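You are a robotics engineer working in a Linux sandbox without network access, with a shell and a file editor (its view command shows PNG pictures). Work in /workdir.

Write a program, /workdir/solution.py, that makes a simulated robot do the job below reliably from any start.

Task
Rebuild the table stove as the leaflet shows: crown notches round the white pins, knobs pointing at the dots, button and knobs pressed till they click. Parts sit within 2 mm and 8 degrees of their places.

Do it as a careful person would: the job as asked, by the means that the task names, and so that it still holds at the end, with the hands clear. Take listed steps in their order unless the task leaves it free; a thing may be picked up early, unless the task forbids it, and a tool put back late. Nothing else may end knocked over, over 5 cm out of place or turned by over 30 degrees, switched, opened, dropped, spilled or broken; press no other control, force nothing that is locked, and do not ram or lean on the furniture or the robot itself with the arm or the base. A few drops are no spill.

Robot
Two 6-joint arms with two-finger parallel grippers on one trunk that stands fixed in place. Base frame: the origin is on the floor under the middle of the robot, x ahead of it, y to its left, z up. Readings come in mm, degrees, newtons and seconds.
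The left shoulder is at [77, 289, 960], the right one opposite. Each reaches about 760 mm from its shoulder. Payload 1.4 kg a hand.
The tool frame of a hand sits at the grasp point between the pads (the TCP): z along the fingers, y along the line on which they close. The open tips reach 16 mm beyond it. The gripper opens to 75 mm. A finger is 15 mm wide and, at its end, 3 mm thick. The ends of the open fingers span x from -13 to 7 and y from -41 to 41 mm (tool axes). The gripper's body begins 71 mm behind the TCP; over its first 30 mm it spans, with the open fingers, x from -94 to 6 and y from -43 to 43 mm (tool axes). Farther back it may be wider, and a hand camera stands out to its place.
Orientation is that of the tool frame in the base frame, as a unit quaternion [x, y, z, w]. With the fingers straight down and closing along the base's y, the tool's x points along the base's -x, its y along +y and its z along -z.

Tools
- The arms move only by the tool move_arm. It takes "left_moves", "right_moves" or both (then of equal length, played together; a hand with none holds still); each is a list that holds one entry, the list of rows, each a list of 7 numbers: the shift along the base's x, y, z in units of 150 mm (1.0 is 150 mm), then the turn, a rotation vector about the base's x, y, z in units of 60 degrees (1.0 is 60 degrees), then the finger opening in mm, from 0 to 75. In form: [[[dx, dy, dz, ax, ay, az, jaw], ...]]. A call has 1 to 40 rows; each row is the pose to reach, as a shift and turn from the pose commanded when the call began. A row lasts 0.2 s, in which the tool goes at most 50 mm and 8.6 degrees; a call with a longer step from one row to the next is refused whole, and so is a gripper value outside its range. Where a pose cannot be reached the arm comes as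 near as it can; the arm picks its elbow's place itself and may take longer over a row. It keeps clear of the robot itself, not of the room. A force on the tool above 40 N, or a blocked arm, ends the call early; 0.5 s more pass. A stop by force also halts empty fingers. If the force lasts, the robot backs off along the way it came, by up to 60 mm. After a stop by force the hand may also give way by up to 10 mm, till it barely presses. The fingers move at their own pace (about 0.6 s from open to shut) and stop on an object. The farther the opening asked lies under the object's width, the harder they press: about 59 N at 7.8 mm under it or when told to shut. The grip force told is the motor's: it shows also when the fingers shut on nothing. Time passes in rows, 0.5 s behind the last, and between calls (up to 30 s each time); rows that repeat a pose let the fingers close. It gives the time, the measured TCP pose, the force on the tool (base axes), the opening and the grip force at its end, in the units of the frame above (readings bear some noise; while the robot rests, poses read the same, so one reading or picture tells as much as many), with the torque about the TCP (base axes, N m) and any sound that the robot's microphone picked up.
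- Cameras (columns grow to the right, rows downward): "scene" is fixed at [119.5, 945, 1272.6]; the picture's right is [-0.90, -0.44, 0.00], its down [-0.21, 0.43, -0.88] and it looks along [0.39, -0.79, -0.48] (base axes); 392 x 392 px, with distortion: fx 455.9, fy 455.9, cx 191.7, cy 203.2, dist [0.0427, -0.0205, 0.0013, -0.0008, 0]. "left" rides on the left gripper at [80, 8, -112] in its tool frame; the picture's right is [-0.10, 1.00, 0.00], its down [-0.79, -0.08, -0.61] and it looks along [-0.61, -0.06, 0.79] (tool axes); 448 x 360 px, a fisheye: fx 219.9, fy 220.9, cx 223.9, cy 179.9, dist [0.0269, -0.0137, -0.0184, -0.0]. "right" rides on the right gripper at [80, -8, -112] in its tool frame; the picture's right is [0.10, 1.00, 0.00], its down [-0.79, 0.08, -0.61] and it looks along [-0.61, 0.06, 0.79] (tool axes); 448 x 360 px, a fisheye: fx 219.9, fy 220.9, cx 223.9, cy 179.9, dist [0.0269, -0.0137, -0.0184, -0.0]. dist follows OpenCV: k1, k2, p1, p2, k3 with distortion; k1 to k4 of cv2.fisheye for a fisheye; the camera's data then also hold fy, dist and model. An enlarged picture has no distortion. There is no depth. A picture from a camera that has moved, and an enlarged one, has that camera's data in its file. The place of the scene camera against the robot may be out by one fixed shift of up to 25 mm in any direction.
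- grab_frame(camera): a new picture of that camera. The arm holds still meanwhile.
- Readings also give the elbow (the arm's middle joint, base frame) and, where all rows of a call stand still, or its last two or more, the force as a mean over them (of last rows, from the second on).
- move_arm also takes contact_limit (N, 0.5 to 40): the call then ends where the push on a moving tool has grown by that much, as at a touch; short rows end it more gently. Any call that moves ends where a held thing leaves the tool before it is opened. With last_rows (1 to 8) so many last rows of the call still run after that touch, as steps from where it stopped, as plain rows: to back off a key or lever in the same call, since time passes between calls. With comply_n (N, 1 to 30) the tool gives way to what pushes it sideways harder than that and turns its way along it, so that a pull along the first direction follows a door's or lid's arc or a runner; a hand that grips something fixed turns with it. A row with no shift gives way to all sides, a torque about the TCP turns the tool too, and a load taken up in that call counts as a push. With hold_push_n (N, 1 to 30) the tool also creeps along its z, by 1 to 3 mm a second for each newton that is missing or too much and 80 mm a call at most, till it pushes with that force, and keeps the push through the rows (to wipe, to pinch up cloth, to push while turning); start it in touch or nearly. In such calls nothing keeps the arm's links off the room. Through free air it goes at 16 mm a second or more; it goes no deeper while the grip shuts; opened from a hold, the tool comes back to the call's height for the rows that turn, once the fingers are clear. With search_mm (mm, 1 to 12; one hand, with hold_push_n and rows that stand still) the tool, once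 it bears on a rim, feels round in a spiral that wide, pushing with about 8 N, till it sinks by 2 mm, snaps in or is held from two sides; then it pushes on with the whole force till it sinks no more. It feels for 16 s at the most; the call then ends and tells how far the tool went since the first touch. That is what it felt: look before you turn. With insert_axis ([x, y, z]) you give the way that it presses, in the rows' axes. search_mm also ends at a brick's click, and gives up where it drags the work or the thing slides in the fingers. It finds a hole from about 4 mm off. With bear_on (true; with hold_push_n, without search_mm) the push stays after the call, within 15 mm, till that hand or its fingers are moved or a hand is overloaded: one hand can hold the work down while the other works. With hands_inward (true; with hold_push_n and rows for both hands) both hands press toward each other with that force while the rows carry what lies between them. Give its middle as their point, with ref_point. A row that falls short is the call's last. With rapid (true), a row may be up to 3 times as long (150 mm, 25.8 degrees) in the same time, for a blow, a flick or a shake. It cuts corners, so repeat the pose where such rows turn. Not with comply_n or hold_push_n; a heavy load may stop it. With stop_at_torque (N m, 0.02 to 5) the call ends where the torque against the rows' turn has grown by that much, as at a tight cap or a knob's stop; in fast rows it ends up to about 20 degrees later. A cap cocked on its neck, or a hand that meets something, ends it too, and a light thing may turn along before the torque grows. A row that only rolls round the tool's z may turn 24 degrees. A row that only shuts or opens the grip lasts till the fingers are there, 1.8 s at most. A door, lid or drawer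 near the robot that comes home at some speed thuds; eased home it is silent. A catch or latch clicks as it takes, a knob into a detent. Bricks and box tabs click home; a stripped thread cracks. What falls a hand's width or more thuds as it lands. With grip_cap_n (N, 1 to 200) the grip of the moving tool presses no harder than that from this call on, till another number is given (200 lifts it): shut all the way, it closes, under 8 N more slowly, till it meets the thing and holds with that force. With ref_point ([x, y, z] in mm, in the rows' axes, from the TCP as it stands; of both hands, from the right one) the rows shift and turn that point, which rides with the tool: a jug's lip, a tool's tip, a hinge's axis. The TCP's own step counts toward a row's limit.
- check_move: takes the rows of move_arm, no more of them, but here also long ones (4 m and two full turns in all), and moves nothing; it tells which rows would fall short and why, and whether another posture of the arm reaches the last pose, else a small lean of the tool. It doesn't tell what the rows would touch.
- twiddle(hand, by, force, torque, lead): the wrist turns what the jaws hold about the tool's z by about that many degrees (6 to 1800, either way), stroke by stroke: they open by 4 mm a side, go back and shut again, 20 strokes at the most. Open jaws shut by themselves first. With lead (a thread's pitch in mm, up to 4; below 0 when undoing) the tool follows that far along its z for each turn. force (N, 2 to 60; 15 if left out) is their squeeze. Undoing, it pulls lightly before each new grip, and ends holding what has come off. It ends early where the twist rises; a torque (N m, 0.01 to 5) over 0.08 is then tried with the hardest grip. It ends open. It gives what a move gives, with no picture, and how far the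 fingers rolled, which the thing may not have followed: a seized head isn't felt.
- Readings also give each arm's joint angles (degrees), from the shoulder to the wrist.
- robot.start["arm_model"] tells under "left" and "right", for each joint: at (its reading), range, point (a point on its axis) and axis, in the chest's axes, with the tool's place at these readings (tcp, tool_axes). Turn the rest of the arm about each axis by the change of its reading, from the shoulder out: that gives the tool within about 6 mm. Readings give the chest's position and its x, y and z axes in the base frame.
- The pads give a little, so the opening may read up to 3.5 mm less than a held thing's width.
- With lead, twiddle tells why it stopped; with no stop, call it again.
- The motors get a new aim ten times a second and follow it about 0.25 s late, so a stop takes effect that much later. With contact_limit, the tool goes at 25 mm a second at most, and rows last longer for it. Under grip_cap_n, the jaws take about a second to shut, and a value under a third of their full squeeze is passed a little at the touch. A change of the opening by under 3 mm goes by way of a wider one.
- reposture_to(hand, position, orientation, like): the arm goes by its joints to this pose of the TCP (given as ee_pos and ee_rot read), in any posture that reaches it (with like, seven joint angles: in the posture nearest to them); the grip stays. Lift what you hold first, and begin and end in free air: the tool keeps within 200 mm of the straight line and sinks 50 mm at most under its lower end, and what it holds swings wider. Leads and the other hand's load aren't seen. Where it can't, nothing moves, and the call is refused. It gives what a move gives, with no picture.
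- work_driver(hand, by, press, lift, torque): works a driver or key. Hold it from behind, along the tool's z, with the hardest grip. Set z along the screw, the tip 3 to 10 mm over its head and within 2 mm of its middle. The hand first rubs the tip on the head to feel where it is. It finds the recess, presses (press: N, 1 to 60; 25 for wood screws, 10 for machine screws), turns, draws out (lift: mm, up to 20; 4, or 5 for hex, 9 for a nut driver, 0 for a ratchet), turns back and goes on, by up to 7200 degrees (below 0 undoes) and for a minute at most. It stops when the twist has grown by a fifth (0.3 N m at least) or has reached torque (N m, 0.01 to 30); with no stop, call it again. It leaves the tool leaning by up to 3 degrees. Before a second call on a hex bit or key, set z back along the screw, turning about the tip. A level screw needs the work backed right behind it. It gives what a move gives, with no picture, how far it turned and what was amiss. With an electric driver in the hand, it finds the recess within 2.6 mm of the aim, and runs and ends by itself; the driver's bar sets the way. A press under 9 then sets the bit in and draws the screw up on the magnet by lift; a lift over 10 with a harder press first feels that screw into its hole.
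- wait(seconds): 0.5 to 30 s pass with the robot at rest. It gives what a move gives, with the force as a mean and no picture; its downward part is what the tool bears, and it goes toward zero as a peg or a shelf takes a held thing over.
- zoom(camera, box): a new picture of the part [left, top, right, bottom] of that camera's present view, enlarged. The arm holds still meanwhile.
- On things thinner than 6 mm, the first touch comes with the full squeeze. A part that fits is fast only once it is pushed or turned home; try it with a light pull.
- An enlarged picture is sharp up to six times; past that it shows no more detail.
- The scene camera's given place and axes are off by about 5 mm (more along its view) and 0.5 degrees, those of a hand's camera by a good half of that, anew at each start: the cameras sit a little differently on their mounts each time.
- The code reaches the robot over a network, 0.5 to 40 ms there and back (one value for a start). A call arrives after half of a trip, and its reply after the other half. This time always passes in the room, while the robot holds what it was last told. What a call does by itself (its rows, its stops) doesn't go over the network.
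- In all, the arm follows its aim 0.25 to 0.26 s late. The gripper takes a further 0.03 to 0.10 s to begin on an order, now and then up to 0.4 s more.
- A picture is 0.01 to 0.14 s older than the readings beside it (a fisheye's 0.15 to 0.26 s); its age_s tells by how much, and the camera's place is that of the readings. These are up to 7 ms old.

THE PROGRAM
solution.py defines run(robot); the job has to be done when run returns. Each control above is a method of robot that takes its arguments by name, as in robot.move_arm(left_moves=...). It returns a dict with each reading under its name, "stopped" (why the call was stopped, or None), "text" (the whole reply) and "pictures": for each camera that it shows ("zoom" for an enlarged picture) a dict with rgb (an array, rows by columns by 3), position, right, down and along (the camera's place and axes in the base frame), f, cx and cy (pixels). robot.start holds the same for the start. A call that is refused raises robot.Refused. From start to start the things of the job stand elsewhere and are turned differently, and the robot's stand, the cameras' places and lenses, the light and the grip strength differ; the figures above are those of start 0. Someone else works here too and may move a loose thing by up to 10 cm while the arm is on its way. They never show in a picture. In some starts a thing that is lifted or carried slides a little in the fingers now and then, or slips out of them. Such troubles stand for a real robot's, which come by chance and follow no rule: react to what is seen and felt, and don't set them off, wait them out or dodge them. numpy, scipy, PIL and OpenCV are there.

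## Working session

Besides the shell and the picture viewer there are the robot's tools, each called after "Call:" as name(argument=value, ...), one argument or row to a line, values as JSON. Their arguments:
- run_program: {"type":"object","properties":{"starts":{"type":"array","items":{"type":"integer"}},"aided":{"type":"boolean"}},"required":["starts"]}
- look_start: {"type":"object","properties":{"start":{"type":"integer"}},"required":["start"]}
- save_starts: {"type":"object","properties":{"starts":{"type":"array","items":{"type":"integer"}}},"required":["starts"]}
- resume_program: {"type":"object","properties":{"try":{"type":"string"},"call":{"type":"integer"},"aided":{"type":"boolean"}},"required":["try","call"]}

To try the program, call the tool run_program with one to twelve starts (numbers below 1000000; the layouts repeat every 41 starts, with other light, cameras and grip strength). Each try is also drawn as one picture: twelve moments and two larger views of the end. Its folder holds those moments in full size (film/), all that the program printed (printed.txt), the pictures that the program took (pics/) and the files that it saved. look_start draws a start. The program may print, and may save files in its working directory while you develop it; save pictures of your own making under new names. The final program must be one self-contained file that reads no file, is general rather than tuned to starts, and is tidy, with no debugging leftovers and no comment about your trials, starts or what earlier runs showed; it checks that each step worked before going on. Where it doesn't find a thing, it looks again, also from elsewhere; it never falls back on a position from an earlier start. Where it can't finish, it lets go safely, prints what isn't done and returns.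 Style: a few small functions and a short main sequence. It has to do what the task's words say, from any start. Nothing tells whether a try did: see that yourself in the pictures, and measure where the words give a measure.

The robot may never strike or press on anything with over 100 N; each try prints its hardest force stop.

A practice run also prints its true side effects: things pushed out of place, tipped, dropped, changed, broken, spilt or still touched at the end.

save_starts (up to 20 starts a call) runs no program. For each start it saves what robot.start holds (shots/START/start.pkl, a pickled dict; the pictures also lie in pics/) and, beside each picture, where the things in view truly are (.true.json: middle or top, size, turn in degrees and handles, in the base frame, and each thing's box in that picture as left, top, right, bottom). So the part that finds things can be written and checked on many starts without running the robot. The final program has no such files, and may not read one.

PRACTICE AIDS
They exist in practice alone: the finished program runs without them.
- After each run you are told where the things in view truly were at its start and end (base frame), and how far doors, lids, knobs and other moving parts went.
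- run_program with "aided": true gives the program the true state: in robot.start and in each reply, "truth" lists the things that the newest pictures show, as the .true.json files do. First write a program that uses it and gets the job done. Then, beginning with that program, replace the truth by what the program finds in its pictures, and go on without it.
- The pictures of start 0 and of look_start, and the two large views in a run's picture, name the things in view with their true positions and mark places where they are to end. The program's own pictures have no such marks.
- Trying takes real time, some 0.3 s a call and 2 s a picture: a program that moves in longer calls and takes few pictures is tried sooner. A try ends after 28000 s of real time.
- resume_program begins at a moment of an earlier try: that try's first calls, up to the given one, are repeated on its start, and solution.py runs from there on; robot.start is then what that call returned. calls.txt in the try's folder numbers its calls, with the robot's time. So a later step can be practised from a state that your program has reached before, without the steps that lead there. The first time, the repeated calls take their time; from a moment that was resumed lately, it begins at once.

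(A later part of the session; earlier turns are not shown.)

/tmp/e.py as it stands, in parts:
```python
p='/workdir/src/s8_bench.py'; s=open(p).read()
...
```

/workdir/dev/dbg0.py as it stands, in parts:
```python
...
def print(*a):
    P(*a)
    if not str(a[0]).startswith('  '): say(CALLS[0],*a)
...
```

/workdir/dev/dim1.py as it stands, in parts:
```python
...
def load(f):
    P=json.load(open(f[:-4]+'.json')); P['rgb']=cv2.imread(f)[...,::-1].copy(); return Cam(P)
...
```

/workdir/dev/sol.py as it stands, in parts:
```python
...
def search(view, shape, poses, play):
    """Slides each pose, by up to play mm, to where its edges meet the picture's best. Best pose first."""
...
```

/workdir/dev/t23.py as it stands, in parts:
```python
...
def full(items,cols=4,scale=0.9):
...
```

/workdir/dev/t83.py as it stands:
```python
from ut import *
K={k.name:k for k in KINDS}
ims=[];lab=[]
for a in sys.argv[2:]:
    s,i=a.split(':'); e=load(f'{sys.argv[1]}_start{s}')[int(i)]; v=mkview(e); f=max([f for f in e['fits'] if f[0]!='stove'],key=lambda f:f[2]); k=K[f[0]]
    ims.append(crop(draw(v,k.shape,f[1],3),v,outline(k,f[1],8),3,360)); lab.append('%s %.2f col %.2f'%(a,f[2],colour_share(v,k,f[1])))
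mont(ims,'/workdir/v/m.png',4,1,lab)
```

Call:
run_program(
  starts=[205,247,248,249,252,255,256,257,260,262,264,276],
)

```text
start 205: the program ran to its end; ended at 1195 s after 795 calls; force stops 0; side effects: none; picture: runs/035_start205/film.png
truly, at the start (base frame, mm): table stove middle [561.0, 148.0, 784.0], turned -90.0 degrees; large burner crown middle [660.0, -123.0, 761.0], turned 60.0 degrees; large flame ring middle [398.0, -249.0, 750.0], turned -180.0 degrees; large stove cap middle [578.0, -338.0, 746.0], turned 42.0 degrees; stove pan support middle [670.0, 468.0, 771.0], turned -28.0 degrees; small burner crown middle [660.0, -270.0, 761.0], turned -160.0 degrees; small flame ring middle [411.0, -311.0, 750.0], turned -135.0 degrees; stove pan support middle [458.0, 513.0, 771.0], turned 162.0 degrees; stove knob middle [489.0, -94.0, 758.0], turned 75.0 degrees; stove knob middle [375.0, -112.0, 750.0], turned 27.0 degrees; spark button middle [504.0, -220.0, 756.0], turned -169.0 degrees
truly, at the end (base frame, mm): table stove middle [561.0, 148.0, 784.0], turned -90.0 degrees; large burner crown middle [579.0, 237.0, 817.0], turned -90.0 degrees; large flame ring middle [580.0, 237.0, 830.0], turned -11.0 degrees; large stove cap middle [580.0, 237.0, 836.0], turned 21.0 degrees; stove pan support middle [579.0, 236.0, 829.0], turned -90.0 degrees; small burner crown middle [579.0, 61.0, 817.0], turned -90.0 degrees; small flame ring middle [580.0, 61.0, 830.0], turned 15.0 degrees; small stove cap middle [580.0, 60.0, 836.0], turned 28.0 degrees; stove pan support middle [578.0, 60.0, 829.0], turned 90.0 degrees; stove knob middle [464.0, 236.0, 813.0], turned -91.0 degrees; stove knob middle [464.0, 60.0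, 813.0], turned -90.0 degrees; spark button middle [464.0, 148.0, 811.0], turned -110.0 degrees; support board middle [543.0, 430.0, 744.0], turned -90.0 degrees
406 Trying again: the fingers missed the small cap
795 The stove is rebuilt.
795 END calls 795 pics 214 real 2022 cpu 82

start 247: the program ran to its end; ended at 1192 s after 806 calls; force stops 0; side effects: none; picture: runs/035_start247/film.png
truly, at the start (base frame, mm): table stove middle [436.0, 181.0, 784.0], turned -89.0 degrees; large burner crown middle [496.0, -59.0, 761.0], turned 26.0 degrees; large flame ring middle [439.0, -185.0, 753.0], turned -71.0 degrees; large stove cap middle [333.0, -170.0, 754.0], turned 45.0 degrees; stove pan support middle [542.0, 552.0, 771.0], turned -137.0 degrees; small burner crown middle [539.0, -289.0, 753.0], turned -58.0 degrees; small flame ring middle [460.0, -283.0, 745.0], turned 173.0 degrees; small stove cap middle [364.0, -314.0, 746.0], turned -167.0 degrees; stove pan support middle [333.0, 571.0, 771.0], turned 108.0 degrees; stove knob middle [341.0, -70.0, 758.0], turned -73.0 degrees; stove knob middle [268.0, -159.0, 758.0], turned 90.0 degrees; spark button middle [387.0, -274.0, 749.0], turned -8.0 degrees; burner board middle [410.0, -145.0, 747.0], turned -90.0 degrees
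truly, at the end (base frame, mm): table stove middle [436.0, 181.0, 784.0], turned -89.0 degrees; large burner crown middle [452.0, 269.0, 817.0], turned -88.0 degrees; large flame ring middle [452.0, 269.0, 830.0], turned -14.0 degrees; large stove cap middle [451.0, 270.0, 836.0], turned 39.0 degrees; stove pan support middle [452.0, 269.0, 829.0], turned -179.0 degrees; small burner crown middle [456.0, 94.0, 817.0], turned -89.0 degrees; small flame ring middle [456.0, 94.0, 830.0], turned -150.0 degrees; small stove cap middle [456.0, 95.0, 836.0], turned -136.0 degrees; stove pan support middle [456.0, 93.0, 829.0], turned 1.0 degrees; stove knob middle [341.0, 91.0, 813.0], turned -88.0 degrees; stove knob middle [337.0, 267.0, 813.0], turned -89.0 degrees; spark button middle [339.0, 179.0, 811.0], turned -68.0 degrees; support board middle [424.0, 478.0, 744.0], turned -90.0 degrees; burner board middle [410.0, -145.0, 747.0], turned -90.0 degrees
403 Trying again: the part slipped out of the fingers
695 Trying again: the knob has turned too far in the fingers
806 The stove is rebuilt.
806 END calls 806 pics 241 real 2121 cpu 89

start 248: the program ran to its end; ended at 966 s after 668 calls; force stops 0; side effects: none; picture: runs/035_start248/film.png
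truly, at the start (base frame, mm): table stove middle [502.0, 239.0, 784.0], turned -90.0 degrees; large burner crown middle [596.0, -16.0, 761.0], turned -3.0 degrees; large flame ring middle [707.0, -170.0, 745.0], turned -131.0 degrees; large stove cap middle [527.0, -261.0, 746.0], turned 41.0 degrees; stove pan support middle [591.0, 598.0, 771.0], turned 25.0 degrees; small burner crown middle [562.0, -115.0, 761.0], turned 73.0 degrees; small flame ring middle [485.0, -187.0, 753.0], turned -28.0 degrees; small stove cap middle [288.0, 27.0, 746.0], turned 89.0 degrees; stove pan support middle [303.0, 534.0, 770.0], turned -71.0 degrees; stove knob middle [304.0, -42.0, 755.0], turned 56.0 degrees; stove knob middle [327.0, -95.0, 758.0], turned -73.0 degrees; spark button middle [309.0, -263.0, 748.0], turned 173.0 degrees; burner board middle [460.0, -95.0, 747.0], turned -90.0 degrees
truly, at the end (base frame, mm): table stove middle [502.0, 239.0, 784.0], turned -90.0 degrees; large burner crown middle [519.0, 327.0, 817.0], turned -90.0 degrees; large flame ring middle [520.0, 327.0, 830.0], turned 88.0 degrees; large stove cap middle [520.0, 326.0, 836.0], turned -70.0 degrees; stove pan support middle [520.0, 151.0, 829.0], turned -90.0 degrees; small burner crown middle [519.0, 151.0, 817.0], turned -90.0 degrees; small flame ring middle [520.0, 151.0, 830.0], turned 22.0 degrees; small stove cap middle [520.0, 150.0, 836.0], turned 44.0 degrees; stove pan support middle [520.0, 328.0, 829.0], turned -90.0 degrees; stove knob middle [404.0, 152.0, 813.0], turned -90.0 degrees; stove knob middle [405.0, 328.0, 813.0], turned -90.0 degrees; spark button middle [405.0, 240.0, 811.0], turned -156.0 degrees; support board middle [446.0, 530.0, 744.0],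 turned -90.0 degrees; burner board middle [460.0, -95.0, 747.0], turned -90.0 degrees
668 The stove is rebuilt.
668 END calls 668 pics 191 real 1716 cpu 70

start 249: the program ran to its end; ended at 988 s after 691 calls; force stops 0; side effects: none; picture: runs/035_start249/film.png
truly, at the start (base frame, mm): table stove middle [429.0, 86.0, 784.0], turned -86.0 degrees; large burner crown middle [570.0, -165.0, 756.0], turned 127.0 degrees; large flame ring middle [340.0, -437.0, 745.0], turned -139.0 degrees; large stove cap middle [400.0, -277.0, 754.0], turned -164.0 degrees; stove pan support middle [502.0, 471.0, 771.0], turned -100.0 degrees; small burner crown middle [463.0, -411.0, 753.0], turned 140.0 degrees; small flame ring middle [496.0, -248.0, 753.0], turned 60.0 degrees; small stove cap middle [236.0, -74.0, 746.0], turned 167.0 degrees; stove pan support middle [274.0, 474.0, 771.0], turned 100.0 degrees; stove knob middle [245.0, -167.0, 750.0], turned 145.0 degrees; stove knob middle [224.0, -255.0, 750.0], turned -161.0 degrees; spark button middle [316.0, -353.0, 756.0], turned 171.0 degrees; burner board middle [410.0, -245.0, 747.0], turned -90.0 degrees
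truly, at the end (base frame, mm): table stove middle [429.0, 86.0, 784.0], turned -86.0 degrees; large burner crown middle [441.0, 175.0, 817.0], turned -86.0 degrees; large flame ring middle [442.0, 175.0, 830.0], turned -44.0 degrees; large stove cap middle [442.0, 175.0, 836.0], turned 91.0 degrees; stove pan support middle [453.0, -1.0, 829.0], turned -176.0 degrees; small burner crown middle [452.0, -1.0, 817.0], turned -86.0 degrees; small flame ring middle [452.0, 0.0, 830.0], turned 105.0 degrees; small stove cap middle [452.0, 0.0, 836.0], turned 173.0 degrees; stove pan support middle [442.0, 175.0, 829.0], turned 4.0 degrees; stove knob middle [338.0, -8.0, 813.0], turned -86.0 degrees; stove knob middle [326.0, 167.0, 813.0], turned -86.0 degrees; spark button middle [332.0, 80.0, 811.0], turned 66.0 degrees; support board middle [403.0, 392.0, 744.0], turned -94.0 degrees; burner board middle [410.0, -245.0, 747.0], turned -90.0 degrees
691 The stove is rebuilt.
691 END calls 691 pics 221 real 1769 cpu 66

start 252: the program ran to its end; ended at 1093 s after 719 calls; force stops 0; side effects: none; picture: runs/035_start252/film.png
truly, at the start (base frame, mm): table stove middle [565.0, 139.0, 784.0], turned -91.0 degrees; large burner crown middle [651.0, -115.0, 761.0], turned -133.0 degrees; large flame ring middle [380.0, -108.0, 745.0], turned 40.0 degrees; large stove cap middle [693.0, -320.0, 747.0], turned 156.0 degrees; stove pan support middle [706.0, 477.0, 775.0], turned 129.0 degrees; small burner crown middle [603.0, -270.0, 761.0], turned -52.0 degrees; small flame ring middle [493.0, -363.0, 745.0], turned -19.0 degrees; small stove cap middle [381.0, -259.0, 746.0], turned 102.0 degrees; stove pan support middle [429.0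, 514.0, 771.0], turned 70.0 degrees; stove knob middle [458.0, -144.0, 758.0], turned 138.0 degrees; stove knob middle [522.0, -194.0, 758.0], turned 9.0 degrees; spark button middle [555.0, -380.0, 748.0], turned 114.0 degrees
truly, at the end (base frame, mm): table stove middle [565.0, 139.0, 784.0], turned -91.0 degrees; large burner crown middle [585.0, 227.0, 817.0], turned -92.0 degrees; large flame ring middle [586.0, 227.0, 830.0], turned -56.0 degrees; large stove cap middle [585.0, 228.0, 836.0], turned -164.0 degrees; stove pan support middle [582.0, 51.0, 829.0], turned 179.0 degrees; small burner crown middle [582.0, 51.0, 817.0], turned -91.0 degrees; small flame ring middle [581.0, 51.0, 830.0], turned -137.0 degrees; small stove cap middle [581.0, 51.0, 836.0], turned 63.0 degrees; stove pan support middle [585.0, 226.0, 829.0], turned -1.0 degrees; stove knob middle [467.0, 53.0, 813.0], turned -92.0 degrees; stove knob middle [470.0, 229.0, 813.0], turned -91.0 degrees; spark button middle [468.0, 141.0, 811.0], turned 35.0 degrees; burner board middle [560.0, -193.0, 747.0], turned -90.0 degrees
302 Trying again: the large cap is not where it lay
308 Trying again: the large cap is not where it lay
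316 Trying again: the large cap is not where it lay
322 Trying again: the large cap is not where it lay
328 Trying again: the large cap is not where it lay
719 The stove is rebuilt.
719 END calls 719 pics 193 real 1908 cpu 74

start 255: the program ran to its end; ended at 1142 s after 763 calls; force stops 0; side effects: none; picture: runs/035_start255/film.png
truly, at the start (base frame, mm): table stove middle [559.0, 128.0, 784.0], turned -90.0 degrees; large burner crown middle [632.0, -103.0, 761.0], turned 77.0 degrees; large flame ring middle [379.0, -135.0, 753.0], turned 140.0 degrees; large stove cap middle [546.0, -283.0, 754.0], turned 5.0 degrees; stove pan support middle [577.0, 486.0, 771.0], turned 98.0 degrees; small burner crown middle [621.0, -374.0, 753.0], turned 117.0 degrees; small flame ring middle [339.0, -284.0, 745.0], turned 174.0 degrees; small stove cap middle [573.0, -189.0, 754.0], turned -22.0 degrees; stove pan support middle [369.0, 424.0, 775.0], turned 39.0 degrees; stove knob middle [449.0, -149.0, 758.0], turned 30.0 degrees; stove knob middle [484.0, -246.0, 758.0], turned 105.0 degrees; spark button middle [412.0, -333.0, 748.0], turned -64.0 degrees; burner board middle [510.0, -195.0, 747.0], turned -90.0 degrees
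truly, at the end (base frame, mm): table stove middle [559.0, 128.0, 784.0], turned -90.0 degrees; large burner crown middle [577.0, 216.0, 817.0], turned -90.0 degrees; large flame ring middle [577.0, 217.0, 830.0], turned -175.0 degrees; large stove cap middle [576.0, 217.0, 836.0], turned -147.0 degrees; stove pan support middle [578.0, 40.0, 829.0], turned 0.0 degrees; small burner crown middle [578.0, 39.0, 817.0], turned -90.0 degrees; small flame ring middle [578.0, 39.0, 830.0], turned 5.0 degrees; small stove cap middle [579.0, 39.0, 836.0], turned -162.0 degrees; stove pan support middle [577.0, 215.0, 829.0], turned -90.0 degrees; stove knob middle [463.0, 39.0, 813.0], turned -89.0 degrees; stove knob middle [462.0, 215.0, 813.0], turned -90.0 degrees; spark button middle [462.0, 127.0, 811.0], turned 165.0 degrees; support board middle [501.0, 432.0, 744.0], turned -86.0 degrees; burner board middle [510.0, -195.0, 747.0], turned -90.0 degrees
109 Trying again: the small crown is not where it lay
763 The stove is rebuilt.
763 END calls 763 pics 213 real 1941 cpu 78

start 256: the program ran to its end; ended at 978 s after 741 calls; force stops 0; side effects: none; picture: runs/035_start256/film.png
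truly, at the start (base frame, mm): table stove middle [462.0, 177.0, 784.0], turned -87.0 degrees; large burner crown middle [617.0, -95.0, 753.0], turned -67.0 degrees; large flame ring middle [656.0, -283.0, 745.0], turned -172.0 degrees; large stove cap middle [367.0, -167.0, 754.0], turned -147.0 degrees; stove pan support middle [548.0, 551.0, 771.0], turned 98.0 degrees; small burner crown middle [585.0, -241.0, 761.0], turned 16.0 degrees; small flame ring middle [295.0, -69.0, 745.0], turned -130.0 degrees; small stove cap middle [347.0, -289.0, 746.0], turned -13.0 degrees; stove pan support middle [342.0, 471.0, 775.0], turned -94.0 degrees; stove knob middle [411.0, -73.0, 758.0], turned -170.0 degrees; stove knob middle [282.0, -185.0, 750.0], turned 165.0 degrees; spark button middle [426.0, -232.0, 756.0], turned 101.0 degrees; burner board middle [460.0, -145.0, 747.0], turned -90.0 degrees; support board middle [460.0, 480.0, 744.0], turned -90.0 degrees
truly, at the end (base frame, mm): table stove middle [462.0, 177.0, 784.0], turned -87.0 degrees; large burner crown middle [475.0, 265.0, 817.0], turned -87.0 degrees; large flame ring middle [475.0, 265.0, 830.0], turned -105.0 degrees; large stove cap middle [474.0, 265.0, 836.0], turned -32.0 degrees; stove pan support middle [476.0, 266.0, 829.0], turned 4.0 degrees; small burner crown middle [486.0, 90.0, 817.0], turned -86.0 degrees; small flame ring middle [487.0, 89.0, 830.0], turned 106.0 degrees; small stove cap middle [487.0, 90.0, 836.0], turned 33.0 degrees; stove pan support middle [486.0, 90.0, 829.0], turned -87.0 degrees; stove knob middle [360.0, 259.0, 813.0], turned -87.0 degrees; stove knob middle [371.0, 83.0, 813.0], turned -87.0 degrees; spark button middle [366.0, 171.0, 811.0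], turned 18.0 degrees; support board middle [460.0, 480.0, 744.0], turned -90.0 degrees; burner board middle [460.0, -145.0, 747.0], turned -90.0 degrees
741 The stove is rebuilt.
741 END calls 741 pics 232 real 1864 cpu 67

start 257: the program ran to its end; ended at 925 s after 640 calls; force stops 0; side effects: none; picture: runs/035_start257/film.png
truly, at the start (base frame, mm): table stove middle [435.0, 230.0, 784.0], turned -90.0 degrees; large burner crown middle [482.0, 5.0, 761.0], turned -84.0 degrees; large flame ring middle [455.0, -277.0, 745.0], turned -134.0 degrees; large stove cap middle [253.0, 157.0, 746.0], turned -13.0 degrees; stove pan support middle [561.0, 558.0, 771.0], turned 80.0 degrees; small burner crown middle [505.0, -133.0, 761.0], turned -45.0 degrees; small flame ring middle [610.0, -77.0, 745.0], turned 81.0 degrees; small stove cap middle [402.0, -43.0, 759.0], turned 173.0 degrees; stove pan support middle [320.0, 530.0, 775.0], turned 35.0 degrees; stove knob middle [330.0, -63.0, 758.0], turned 91.0 degrees; stove knob middle [284.0, -94.0, 758.0], turned 18.0 degrees; spark button middle [288.0, -257.0, 748.0], turned -110.0 degrees; support board middle [415.0, 522.0, 744.0], turned -90.0 degrees; stove leaflet middle [682.0, 185.0, 873.0], turned -90.0 degrees; burner board middle [410.0, -95.0, 747.0], turned -90.0 degrees
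truly, at the end (base frame, mm): table stove middle [435.0, 230.0, 784.0], turned -90.0 degrees; large burner crown middle [452.0, 318.0, 817.0], turned -90.0 degrees; large flame ring middle [453.0, 317.0, 830.0], turned 125.0 degrees; large stove cap middle [453.0, 318.0, 836.0], turned 22.0 degrees; stove pan support middle [453.0, 319.0, 829.0], turned 90.0 degrees; small burner crown middle [452.0, 142.0, 817.0], turned -90.0 degrees; small flame ring middle [452.0, 142.0, 830.0], turned 89.0 degrees; small stove cap middle [451.0, 141.0, 836.0], turned -169.0 degrees; stove pan support middle [453.0, 141.0, 829.0], turned 0.0 degrees; stove knob middle [338.0, 142.0, 813.0], turned -90.0 degrees; stove knob middle [338.0, 318.0, 813.0], turned -90.0 degrees; spark button middle [338.0, 230.0, 811.0], turned -3.0 degrees; support board middle [415.0, 522.0, 744.0], turned -90.0 degrees; burner board middle [410.0, -95.0, 747.0], turned -90.0 degrees
165 Trying again: the large crown is not where it lay
640 The stove is rebuilt.
640 END calls 640 pics 197 real 1655 cpu 62

start 260: the program ran to its end; ended at 998 s after 652 calls; force stops 0; side effects: none; picture: runs/035_start260/film.png
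truly, at the start (base frame, mm): table stove middle [443.0, 187.0, 784.0], turned -92.0 degrees; large burner crown middle [567.0, -59.0, 753.0], turned -18.0 degrees; large flame ring middle [280.0, -340.0, 745.0], turned 47.0 degrees; large stove cap middle [237.0, -230.0, 746.0], turned -14.0 degrees; stove pan support middle [516.0, 538.0, 775.0], turned -117.0 degrees; small burner crown middle [735.0, -152.0, 753.0], turned -165.0 degrees; small flame ring middle [268.0, 25.0, 745.0], turned 99.0 degrees; small stove cap middle [467.0, -265.0, 747.0], turned 26.0 degrees; stove pan support middle [286.0, 574.0, 771.0], turned 82.0 degrees; stove knob middle [362.0, -66.0, 758.0], turned -80.0 degrees; stove knob middle [349.0, -136.0, 758.0], turned -117.0 degrees; spark button middle [407.0, -299.0, 748.0], turned 46.0 degrees; burner board middle [410.0, -145.0, 747.0], turned -90.0 degrees; stove leaflet middle [708.0, 207.0, 873.0], turned -91.0 degrees
truly, at the end (base frame, mm): table stove middle [443.0, 187.0, 784.0], turned -92.0 degrees; large burner crown middle [463.0, 274.0, 817.0], turned -91.0 degrees; large flame ring middle [463.0, 274.0, 830.0], turned 78.0 degrees; large stove cap middle [463.0, 274.0, 836.0], turned -92.0 degrees; stove pan support middle [458.0, 98.0, 829.0], turned 178.0 degrees; small burner crown middle [458.0, 98.0, 817.0], turned -92.0 degrees; small flame ring middle [458.0, 98.0, 830.0], turned 74.0 degrees; small stove cap middle [457.0, 98.0, 836.0], turned -22.0 degrees; stove pan support middle [464.0, 274.0, 829.0], turned -92.0 degrees; stove knob middle [348.0, 278.0, 813.0], turned -91.0 degrees; stove knob middle [343.0, 102.0, 813.0], turned -92.0 degrees; spark button middle [346.0, 190.0, 811.0],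 turned 118.0 degrees; support board middle [414.0, 485.0, 744.0], turned -92.0 degrees; burner board middle [410.0, -145.0, 747.0], turned -90.0 degrees
145 Trying again: the part slipped out of the fingers
652 The stove is rebuilt.
652 END calls 652 pics 179 real 1681 cpu 63

start 262: the program ran to its end; ended at 998 s after 693 calls; force stops 0; side effects: none; picture: runs/035_start262/film.png
truly, at the start (base frame, mm): table stove middle [486.0, 122.0, 784.0], turned -87.0 degrees; large burner crown middle [588.0, -119.0, 761.0], turned 81.0 degrees; large flame ring middle [431.0, -332.0, 745.0], turned -40.0 degrees; large stove cap middle [295.0, -16.0, 746.0], turned -36.0 degrees; stove pan support middle [582.0, 476.0, 771.0], turned 44.0 degrees; small burner crown middle [550.0, -382.0, 753.0], turned 128.0 degrees; small flame ring middle [506.0, -148.0, 753.0], turned 147.0 degrees; small stove cap middle [286.0, -227.0, 746.0], turned -39.0 degrees; stove pan support middle [374.0, 490.0, 771.0], turned -3.0 degrees; stove knob middle [318.0, -128.0, 758.0], turned -27.0 degrees; stove knob middle [392.0, -161.0, 758.0], turned 80.0 degrees; spark button middle [338.0, -350.0, 748.0], turned -113.0 degrees; burner board middle [460.0, -195.0, 747.0], turned -90.0 degrees; support board middle [454.0, 414.0, 744.0], turned -89.0 degrees
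truly, at the end (base frame, mm): table stove middle [486.0, 122.0, 784.0], turned -87.0 degrees; large burner crown middle [499.0, 211.0, 817.0], turned -87.0 degrees; large flame ring middle [499.0, 211.0, 830.0], turned -143.0 degrees; large stove cap middle [498.0, 211.0, 836.0], turned -41.0 degrees; stove pan support middle [500.0, 210.0, 829.0], turned 3.0 degrees; small burner crown middle [509.0, 35.0, 817.0], turned -87.0 degrees; small flame ring middle [509.0, 36.0, 830.0], turned 173.0 degrees; small stove cap middle [509.0, 36.0, 836.0], turned -71.0 degrees; stove pan support middle [508.0, 34.0, 829.0], turned -87.0 degrees; stove knob middle [385.0, 205.0, 813.0], turned -87.0 degrees; stove knob middle [394.0, 29.0, 813.0], turned -87.0 degrees; spark button middle [389.0, 117.0, 811.0], turned -107.0 degrees; support board middle [454.0, 414.0, 744.0], turned -89.0 degrees; burner board middle [460.0, -195.0, 747.0], turned -90.0 degrees
111 Trying again: the small crown is not where it lay
693 The stove is rebuilt.
693 END calls 693 pics 217 real 1856 cpu 68

start 264: the program ran to its end; ended at 1400 s after 904 calls; force stops 0; side effects: none; picture: runs/035_start264/film.png
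truly, at the start (base frame, mm): table stove middle [522.0, 185.0, 784.0], turned 91.0 degrees; large burner crown middle [579.0, -88.0, 761.0], turned 110.0 degrees; large flame ring middle [390.0, -276.0, 749.0], turned -177.0 degrees; large stove cap middle [477.0, -73.0, 754.0], turned -120.0 degrees; stove pan support middle [604.0, 568.0, 771.0], turned 132.0 degrees; small burner crown middle [614.0, -321.0, 753.0], turned -111.0 degrees; small flame ring middle [583.0, -184.0, 753.0], turned 19.0 degrees; small stove cap middle [709.0, -77.0, 746.0], turned 143.0 degrees; stove pan support middle [398.0, 566.0, 771.0], turned 8.0 degrees; stove knob middle [391.0, -53.0, 758.0], turned -16.0 degrees; stove knob middle [324.0, -216.0, 750.0], turned -167.0 degrees; spark button middle [554.0, -286.0, 748.0], turned -67.0 degrees; burner board middle [510.0, -145.0, 747.0], turned -90.0 degrees
truly, at the end (base frame, mm): table stove middle [522.0, 185.0, 784.0], turned 91.0 degrees; large burner crown middle [505.0, 96.0, 817.0], turned 91.0 degrees; large flame ring middle [504.0, 96.0, 830.0], turned 120.0 degrees; large stove cap middle [505.0, 96.0, 836.0], turned -144.0 degrees; stove pan support middle [503.0, 272.0, 829.0], turned -179.0 degrees; small burner crown middle [503.0, 273.0, 817.0], turned 91.0 degrees; small flame ring middle [503.0, 273.0, 830.0], turned 148.0 degrees; small stove cap middle [503.0, 273.0, 836.0], turned -33.0 degrees; stove pan support middle [506.0, 97.0, 829.0], turned -89.0 degrees; stove knob middle [618.0, 274.0, 813.0], turned 93.0 degrees; stove knob middle [620.0, 98.0, 813.0], turned 92.0 degrees; spark button middle [619.0, 186.0, 811.0], turned -128.0 degrees; support board middle [491.0, 492.0, 744.0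], turned -90.0 degrees; burner board middle [510.0, -145.0, 747.0], turned -90.0 degrees
285 Trying again: the part slipped out of the fingers
335 Trying again: the small flame ring is not where it lay
420 Trying again: the fingers missed the small cap
449 Trying again: something is in the hand's way
475 Trying again: the fingers missed the small cap
512 Trying again: the part slipped out of the fingers
545 Trying again: the small cap is not where it lay
565 Trying again: the small cap is not where it lay
904 The stove is rebuilt.
904 END calls 904 pics 256 real 2268 cpu 97

start 276: the program ran to its end; ended at 968 s after 589 calls; force stops 0; side effects: st cap large on the floor; picture: runs/035_start276/film.png
truly, at the start (base frame, mm): table stove middle [509.0, 237.0, 784.0], turned 86.0 degrees; large burner crown middle [541.0, -25.0, 761.0], turned -30.0 degrees; large flame ring middle [552.0, -106.0, 753.0], turned -117.0 degrees; large stove cap middle [354.0, -183.0, 750.0], turned 119.0 degrees; stove pan support middle [658.0, 576.0, 771.0], turned 169.0 degrees; small burner crown middle [562.0, -183.0, 761.0], turned -53.0 degrees; small flame ring middle [326.0, -69.0, 745.0], turned -18.0 degrees; small stove cap middle [708.0, -80.0, 746.0], turned -132.0 degrees; stove pan support middle [470.0, 618.0, 771.0], turned 9.0 degrees; stove knob middle [464.0, 12.0, 758.0], turned -132.0 degrees; stove knob middle [462.0, -107.0, 758.0], turned -26.0 degrees; spark button middle [465.0, -164.0, 756.0], turned 173.0 degrees; burner board middle [510.0, -95.0, 747.0], turned -90.0 degrees
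truly, at the end (base frame, mm): table stove middle [509.0, 237.0, 784.0], turned 86.0 degrees; large burner crown middle [485.0, 150.0, 817.0], turned 87.0 degrees; large flame ring middle [485.0, 150.0, 830.0], turned 77.0 degrees; large stove cap middle [336.0, -478.0, 6.0], turned -166.0 degrees; stove pan support middle [658.0, 576.0, 771.0], turned 169.0 degrees; small burner crown middle [496.0, 327.0, 817.0], turned 86.0 degrees; small flame ring middle [496.0, 326.0, 830.0], turned -112.0 degrees; small stove cap middle [496.0, 326.0, 836.0], turned -158.0 degrees; stove pan support middle [470.0, 618.0, 771.0], turned 9.0 degrees; stove knob middle [465.0, 13.0, 758.0], turned -133.0 degrees; stove knob middle [463.0, -106.0, 758.0], turned -27.0 degrees; spark button middle [465.0, -163.0, 756.0], turned 173.0 degrees; support board middle [496.0, 545.0, 744.0], turned -87.0 degrees
460 Trying again: the part slipped out of the fingers
589 Not done: large cap, pan support, pan support, knob, button, knob
589 END calls 589 pics 201 real 1643 cpu 64
```

```bash
cd /workdir; awk '$1>=430 && $1<=470' runs/035_start276/all.txt | cut -c1-170; echo; awk '$1>=296 && $1<=350' runs/035_start252/all.txt | cut -c1-150; cat dev/t76.py
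```

```text
 431  693   v148 measure_held 0.82 [ 0.1 -0.  -0.   0.   0.  -0.1]
 432  693   v149 stove 0.74 [ 0.1 -0.  -0.1  1.3 -0.6 -0.2]
 436  699   insert 1 calls 1 [-0.1 -0.6 -1.7] F [0.9 0.3 3.4]
 437  700   press True calls 1 [ 0.  -1.2 -0.9] F [-0.5 -0.6 -0.8]
 440  703   v150 misplacement 0.87 [-0.  -0.3 -0.  -0.2  0.7  0.1]
 441  703   v151 stove 0.76 [ 0.1 -0.  -0.2  0.9  0.5 -0.4]
 441  703   seated? small cap [0.01 0.   0.17 0.22 0.19]
 441  703 LEG seat large cap left cost 3.7 tilt 10 off 0 [ 351. -181.  742.] -> [485. 152. 831.]
 443  708   v153 measure_loose 0.81 [ 1.1 -0.1 -0.  -8.   3.5  8.1]
 443  708 LEG seat large cap left cost 2.8 tilt 20 off 0 [ 356. -184.  752.] -> [485. 152. 831.]
 445  712   v155 measure_loose 0.86 [-0.2  0.4  0.   0.2  0.7 -0.2]
 448  716   v156 measure_loose 0.85 [ 0.   0.1 -0.   1.8  0.4  0.2]
 457  728   gap 50.5 off [-0.3 -0.2 -0.3 -0.5 -0.2 -0.2]
 458  730   move raised the part slipped out of the fingers z 877.6 gap 0.0 heard: thud | stopped in row 7 (left hand): the held thing left the tool; the commanded pose i
 459  731   move l {} [1.36 0.34] z 877.6 F [-1.4  1.6 -0.8] heard: thud, thud
 460  733 Trying again: the part slipped out of the fingers
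 460  733 REVIEW
 464  739 v158 [449. -72. 748.] nothing
 470  751 scan 2 views ['large cap']

 296  482   v92 stove 0.88 [-0.2  0.1  0.1  0.8  0.8  0.8]
 296  482   seated? small flame ring [0.01 0.   0.55 0.36 0.44]
 296  482 LEG stop large cap right cost 12.6 tilt 40 off 0 [ 685. -319.  748.] -> [480. 100. 802.]
 300  494   v94 measure_loose 0.39 [-0.4  2.  -0.  -4.3  0.3 -6.5]
 302  496 Trying again: the large cap is not where it lay
 304  501 v95 [ 685. -319.  740.] large cap 0.71 [ 685. -319.  748.] tilt 2;
 304  501 LEG stop large cap right cost 14.7 tilt 45 off 0 [ 685. -319.  748.] -> [480. 100. 802.]
 306  505   v97 measure_loose 0.35 [ 1.8 -0.7 -0.  -3.2  4.  -8.8]
 308  508 Trying again: the large cap is not where it lay
 310  512 v98 [ 686. -319.  740.] large cap 0.51 [ 686. -322.  750.] tilt 34;
 312  516 v99 [ 686. -319.  740.] large cap 0.66 [ 677. -324.  748.] tilt 3;
 312  516 LEG stop large cap right cost 24.6 tilt 38 off 5 [ 677. -324.  748.] -> [480. 100. 802.]
 314  519   v101 measure_loose 0.34 [-2.3  1.4  0.   2.7  0.5 -5.1]
 316  521 Trying again: the large cap is not where it lay
 318  524 v102 [ 677. -324.  740.] large cap 0.70 [ 680. -322.  748.] tilt 2;
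 318  524 LEG stop large cap right cost 17.1 tilt 45 off 0 [ 680. -322.  748.] -> [480. 100. 802.]
 320  527   v104 measure_loose 0.26 [-0.6 -1.5 -0.  -3.1 -4.6 -6.8]
 322  530 Trying again: the large cap is not where it lay
 324  532 v105 [ 680. -322.  740.] large cap 0.67 [ 680. -321.  748.] tilt 2;
 324  532 LEG stop large cap right cost 18.0 tilt 40 off 0 [ 680. -321.  748.] -> [480. 100. 802.]
 326  536   v107 measure_loose 0.42 [ -1.9  -0.3   0.    7.9   3.  -12.2]
 328  539 Trying again: the large cap is not where it lay
 330  543 v108 [ 680. -321.  740.] large cap 0.72 [ 685. -319.  748.] tilt 2;
 330  543 LEG stop large cap right cost 20.7 tilt 40 off 0 [ 685. -319.  748.] -> [480. 100. 802.]
 332  548   v110 measure_loose 0.67 [  0.7   0.4   0.    4.1   2.3 -12.8]
 332  548 LEG stop large cap right cost 20.4 tilt 40 off 0 [ 689. -316.  735.] -> [480. 100. 802.]
 334  550   v112 measure_loose 0.65 [-0.1  0.2  0.  -0.2 -0.1 -1.3]
 337  554   v113 measure_loose 0.58 [ 0.4 -0.8 -0.  -0.2  0.9  0.4]
 345  564   lower short 1.3 [ 1.  -0.2] F [ 1.9 -1.1  4.3]
 347  568   gap 50.9 off [ 0.1  0.6  0.4 -1.7  0.4 -1.6]
 349  572   v114 measure_held 0.66 [-0.9 -0.2  0.  -0.7  0.9 -0.7]
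import glob,re
from collections import Counter
legs=Counter()
for d in sorted(glob.glob('runs/02[3-9]_start*')+glob.glob('runs/030*')):
    try: L=open(d+'/all.txt').read().split('\n')
    except Exception: continue
    kind='x'; out=[]; z=''
    for l in L:
        if ' LEG ' in l: kind=re.search(r'LEG \w+ (.*?) (left|right) ',l).group(1); z=''
        if '  gap ' in l and ' off ' in l: legs[kind.split()[-1]]+=1
        m=re.search(r'move raised the part slipped.*z (\d+).*?(row \d+)',l)
        if m: z='z%s %s'%m.groups()
        if 'Trying again: the part slipped' in l: out.append('%s %s'%(kind,z))
    if out: print(d[5:],out)
print(legs)
```

View /workdir/runs/035_start276/film.png

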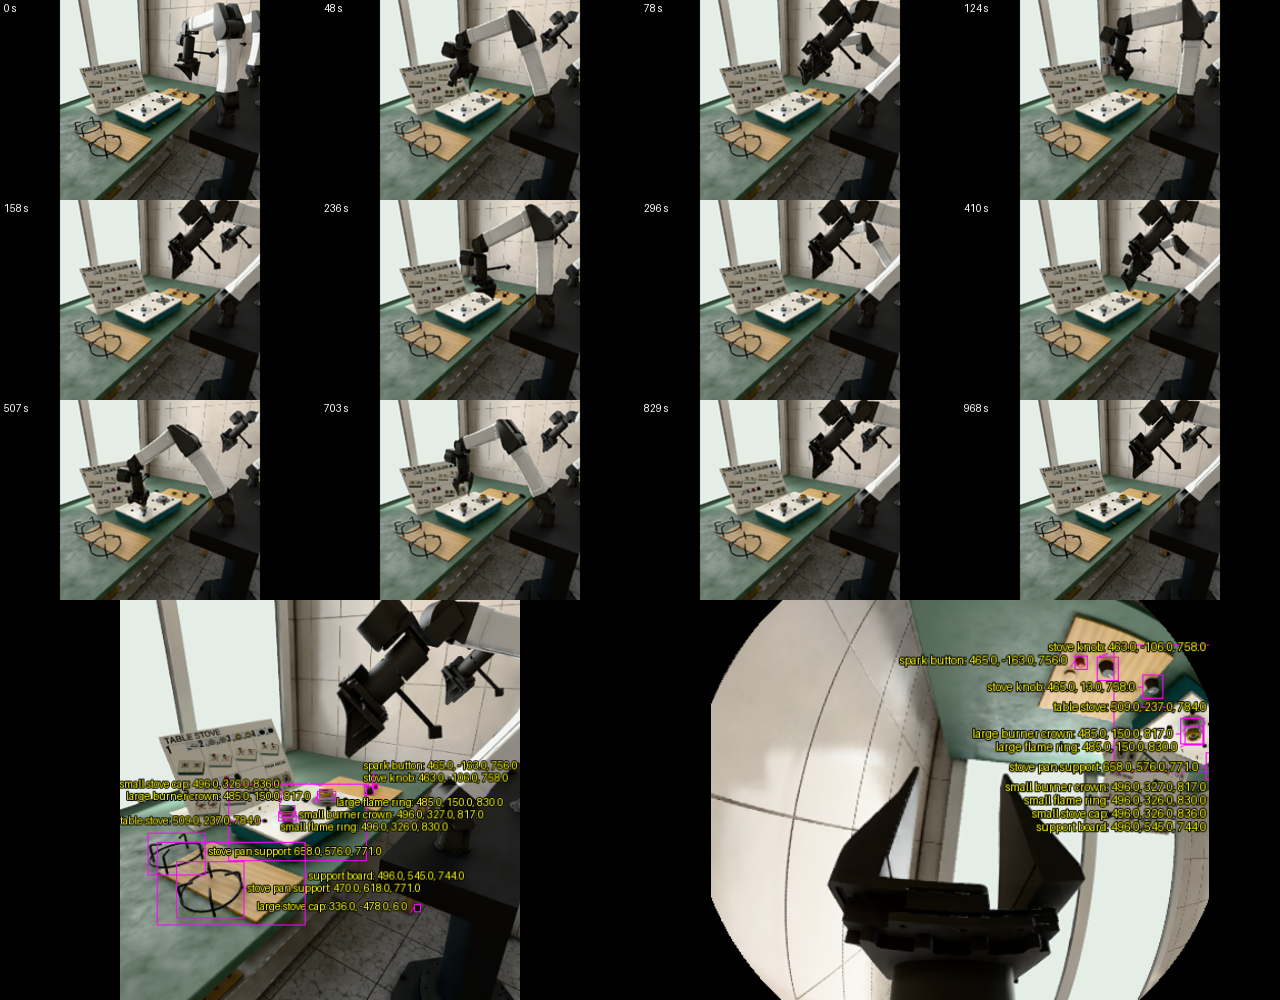

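```bash
cd /workdir; cat > dev/t84.py <<'E'
import glob,re,pickle,numpy as np
rows=[]
for d in sorted(glob.glob('runs/02[6-9]_start*')+glob.glob('runs/03*')):
    try: L=open(d+'/all.txt').read().split('\n'); M={m['call']:m for m in pickle.load(open(d+'/moves.pkl','rb'))}
    except Exception: continue
    for n,l in enumerate(L):
        if ' LEG ' in l: kind=re.search(r'LEG \w+ (.*?) (left|right) ',l).group(1); src=np.array(re.search(r'\[(.*?)\]',l).group(1).split(),float)
        m=re.search(r'^ *(\d+).*move raised the part slipped.*z (\d+).*?row (\d+)',l)
        if m:
            c=int(m.group(1)); p=M[min(k for k in M if k>c)]['tool'][:3,3]
            nx=[re.search(kind+r' [\d.]+ \[(.*?)\] tilt (\d+)',k) for k in L[n:]]; nx=[k for k in nx if k]
            end=np.array(nx[0].group(1).split(),float) if nx else np.full(3,np.nan)
            rows.append((kind.split()[-1],d[5:],np.linalg.norm((p-src)[:2]),p[2]-src[2],p[2]-end[2],np.linalg.norm((end-p)[:2]),nx[0].group(2) if nx else '-'))
for r in sorted(rows,key=lambda r:r[2]): print('%-8s %-13s gone %3.0f up %3.0f fell %3.0f rolled %3.0f tilt %s'%r)
E
python dev/t84.py; cd dev; python t83.py 035 252:94 252:97 252:104 252:107 252:110 252:112 252:95 252:98; awk '$1>=405 && $1<=590' ../runs/035_start264/all.txt | grep -v -E "stove|misplace|seated|held" | cut -c1-130 | head -64
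```

```text
cap      035_start264  gone   1 up  71 fell  61 rolled  37 tilt 180
ring     033_start212  gone   2 up  72 fell  72 rolled   3 tilt 0
cap      035_start247  gone   2 up  72 fell  70 rolled   5 tilt 0
crown    035_start260  gone   3 up  84 fell  83 rolled   7 tilt 0
crown    029_start140  gone   4 up  86 fell  76 rolled   7 tilt 32
cap      031_start182  gone   6 up  69 fell  70 rolled   4 tilt 0
ring     026_start13   gone   6 up  72 fell  70 rolled   2 tilt 22
crown    033_start218  gone   7 up  78 fell  74 rolled  12 tilt 34
cap      031_start171  gone  10 up  73 fell  73 rolled  17 tilt 12
ring     027_start53   gone  12 up  68 fell  68 rolled   2 tilt 0
support  033_start224  gone  28 up 177 fell 179 rolled  51 tilt 1
cap      031_start184  gone  37 up 181 fell 169 rolled  34 tilt 179
support  029_start140  gone  56 up 131 fell 129 rolled  23 tilt 5
support  029_start140  gone  59 up 107 fell 108 rolled  55 tilt 4
support  026_start23   gone  61 up 121 fell 122 rolled  39 tilt 1
support  030_start59   gone 138 up 177 fell nan rolled nan tilt -
cap      035_start276  gone 143 up 126 fell nan rolled nan tilt -
ring     033_start225  gone 152 up 174 fell 174 rolled 166 tilt 1
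crown    033_start220  gone 167 up 149 fell 148 rolled 120 tilt 37
crown    028_start63   gone 177 up 133 fell 124 rolled 133 tilt 32
cap      033_start218  gone 179 up 166 fell 157 rolled 201 tilt 1
ring     035_start264  gone 190 up 133 fell 117 rolled 114 tilt 90
ring     027_start53   gone 272 up 112 fell 112 rolled  98 tilt 0
 405  662   press True calls 1 [ 0.1  0.6 -0.2] F [-2.9  1.  -0.3]
 409  665 LEG stop small cap right cost 17.2 tilt 50 off 0 [700. -79. 740.] -> [360. 160. 740.]
 412  676   v135 measure_loose 0.74 [-0.1  1.3 -0.  -5.3 -0.1 -2.3]
 415  679   v136 measure_loose 0.64 [-0.4  0.6  0.   0.9 -0.4  0.4]
 418  684   lower short 4.6 [0.2 0.7] F [-0.6  0.2  0.7]
 420  686 Trying again: the fingers missed the small cap
 422  690 v137 [705. -78. 740.] small cap 0.87 [701. -82. 740.] tilt 1; small cap 0.54 [701. -82. 740.] tilt 1;
 422  690 LEG stop small cap right cost 22.1 tilt 50 off 0 [701. -82. 740.] -> [360. 160. 740.]
 424  695   v139 measure_loose 0.73 [-0.1  1.1  0.  -5.6 -2.6 -2.4]
 427  700   lower short 3.0 [1.9 0.4] F [-3.4 -1.3 -0.2]
 428  700   v140 measure_loose 0.69 [-0.4  0.6  0.   1.4 -2.2  0.4]
 434  709   gap 40.4 off [ 0.   0.  -0.1  0.4 -0.4 -0.5]
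 439  718   move r {} [14.67  2.77] z 757.9 F [-0.5  0.   4.1] 
 449  735 Trying again: something is in the hand's way
 449  735 REVIEW
 456  754 v144 [706. -76. 740.] small cap 0.83 [704. -75. 740.] tilt 1; small cap 0.53 [704. -75. 740.] tilt 1;
 464  762   v149 shows_under 0.92 [ 0.  -0.3  0.  -1.6  2.4 -2.2]
 464  762   brass 0.91 px 3038 facing 0.66
 464  762   reviewed [0. 0. 0. 0. 0. 0.]
 464  762 LEG stop small cap right cost 24.0 tilt 52 off 5 [704. -75. 740.] -> [360. 240. 740.]
 466  766   v151 measure_loose 0.72 [-0.8  1.1 -0.  -2.5 -1.3 -2.6]
 468  769   v152 measure_loose 0.61 [-0.4  0.4  0.   1.3  1.   0.7]
 470  771   lower short 4.2 [3.2 0.7] F [-2.2  0.5 -0.1]
 473  776   lower short 2.2 [0.9 0.2] F [-1.6 -0.8  0.5]
 475  778 Trying again: the fingers missed the small cap
 477  782 v153 [705. -75. 740.] small cap 0.84 [701. -78. 740.] tilt 1;
 477  782 LEG stop small cap right cost 26.4 tilt 50 off 0 [701. -78. 740.] -> [360. 240. 740.]
 479  787   v155 measure_loose 0.80 [-0.3  0.9 -0.  -6.2 -1.2 -2.9]
 483  792   v156 measure_loose 0.63 [-0.5  1.  -0.   1.3 -1.8  2.2]
 489  801   gap 40.6 off [ 0.  -0.1  0.2  0.3  0.3 -0.6]
 497  815 LEG seat small cap left cost 1.8 tilt 15 off 0 [363. 244. 742.] -> [503. 274. 831.]
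 502  828   v159 measure_loose 0.87 [ 0.8 -0.5 -0.  -4.6 -3.3 -0.9]
 505  832   v160 measure_loose 0.88 [ 0.4 -0.4 -0.   0.1  0.6  0. ]
 510  841   gap 0.1 off [-0.3 -0.1  0.  -0.3 -0.3 -0.5]
 512  844 Trying again: the part slipped out of the fingers
 514  846 v161 [367. 248. 740.] nothing
 518  852 scan 2 views ['small cap']
 520  856 v165 [382. 218. 740.] small cap 0.92 [385. 214. 752.] tilt 180; small cap 0.59 [385. 214. 752.] tilt 180;
 520  856 LEG turn small cap left cost 60.4 tilt 135 off 0 [385. 214. 752.] -> [443. 278. 819.]
 522  862   v167 measure_loose 0.66 [ 0.1 -0.1  0.   1.1  0.7  0.1]
 525  866   v168 measure_loose 0.59 [ 0.   0.  -0.   0.5 -1.  -0.8]
 529  873   gap 40.5 off [-0.3  0.5  0.3  0.4  0.2 -0.2]
 538  887 v170 [441. 278. 802.] small cap 0.94 [441. 280. 814.] tilt 180; small cap 0.76 [441. 280. 814.] tilt 180;
 538  887 LEG turn small cap left cost 46.2 tilt 105 off 0 [441. 280. 814.] -> [439. 273. 819.]
 540  893   v172 measure_loose 0.62 [-0.1 -0.1  0.   1.  -1.7  1.3]
 543  897   v173 measure_loose 0.44 [ 0.2 -0.2 -0.   0.2  0.6 -0.8]
 545  900 Trying again: the small cap is not where it lay
 545  900 REVIEW
 550  909 v175 [440. 278. 802.] small cap 0.78 [441. 280. 814.] tilt 180; small cap 0.60 [441. 280. 814.] tilt 179;
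 558  918   v180 shows_under 0.89 [ 0.3 -0.1 -0.  -0.3  1.2 -0.9]
 558  918   brass 0.92 px 2693 facing 0.72
 558  918   reviewed [0. 0. 0. 0. 0. 0.]
 558  918 LEG turn small cap left cost 46.8 tilt 105 off 0 [441. 280. 814.] -> [439. 273. 819.]
 560  922   v182 measure_loose 0.68 [ 0.1 -0.2  0.   0.1  0.1  1.1]
 563  926   v183 measure_loose 0.43 [ 0.  -0.3 -0.  -0.6 -0.  -1.1]
 565  929 Trying again: the small cap is not where it lay
 565  929 REVIEW
 569  938 v185 [441. 280. 802.] small cap 0.78 [441. 280. 814.] tilt 180; small cap 0.60 [441. 280. 814.] tilt 179;
 577  946   v190 shows_under 0.88 [ 0.3 -0.  -0.  -0.4  1.1 -0.5]
 577  946   brass 0.93 px 2687 facing 0.72
 577  946   reviewed [0. 0. 0. 0. 0. 0.]
 577  946 LEG turn small cap left cost 49.4 tilt 140 off 0 [441. 280. 814.] -> [443. 286. 819.]
 580  954   v192 measure_loose 0.60 [ 0.9 -1.   0.   1.3 -0.3  0.3]
 583  958   v193 measure_loose 0.53 [ 0.6  1.1  0.  -0.4 -0.1 -0.1]
```

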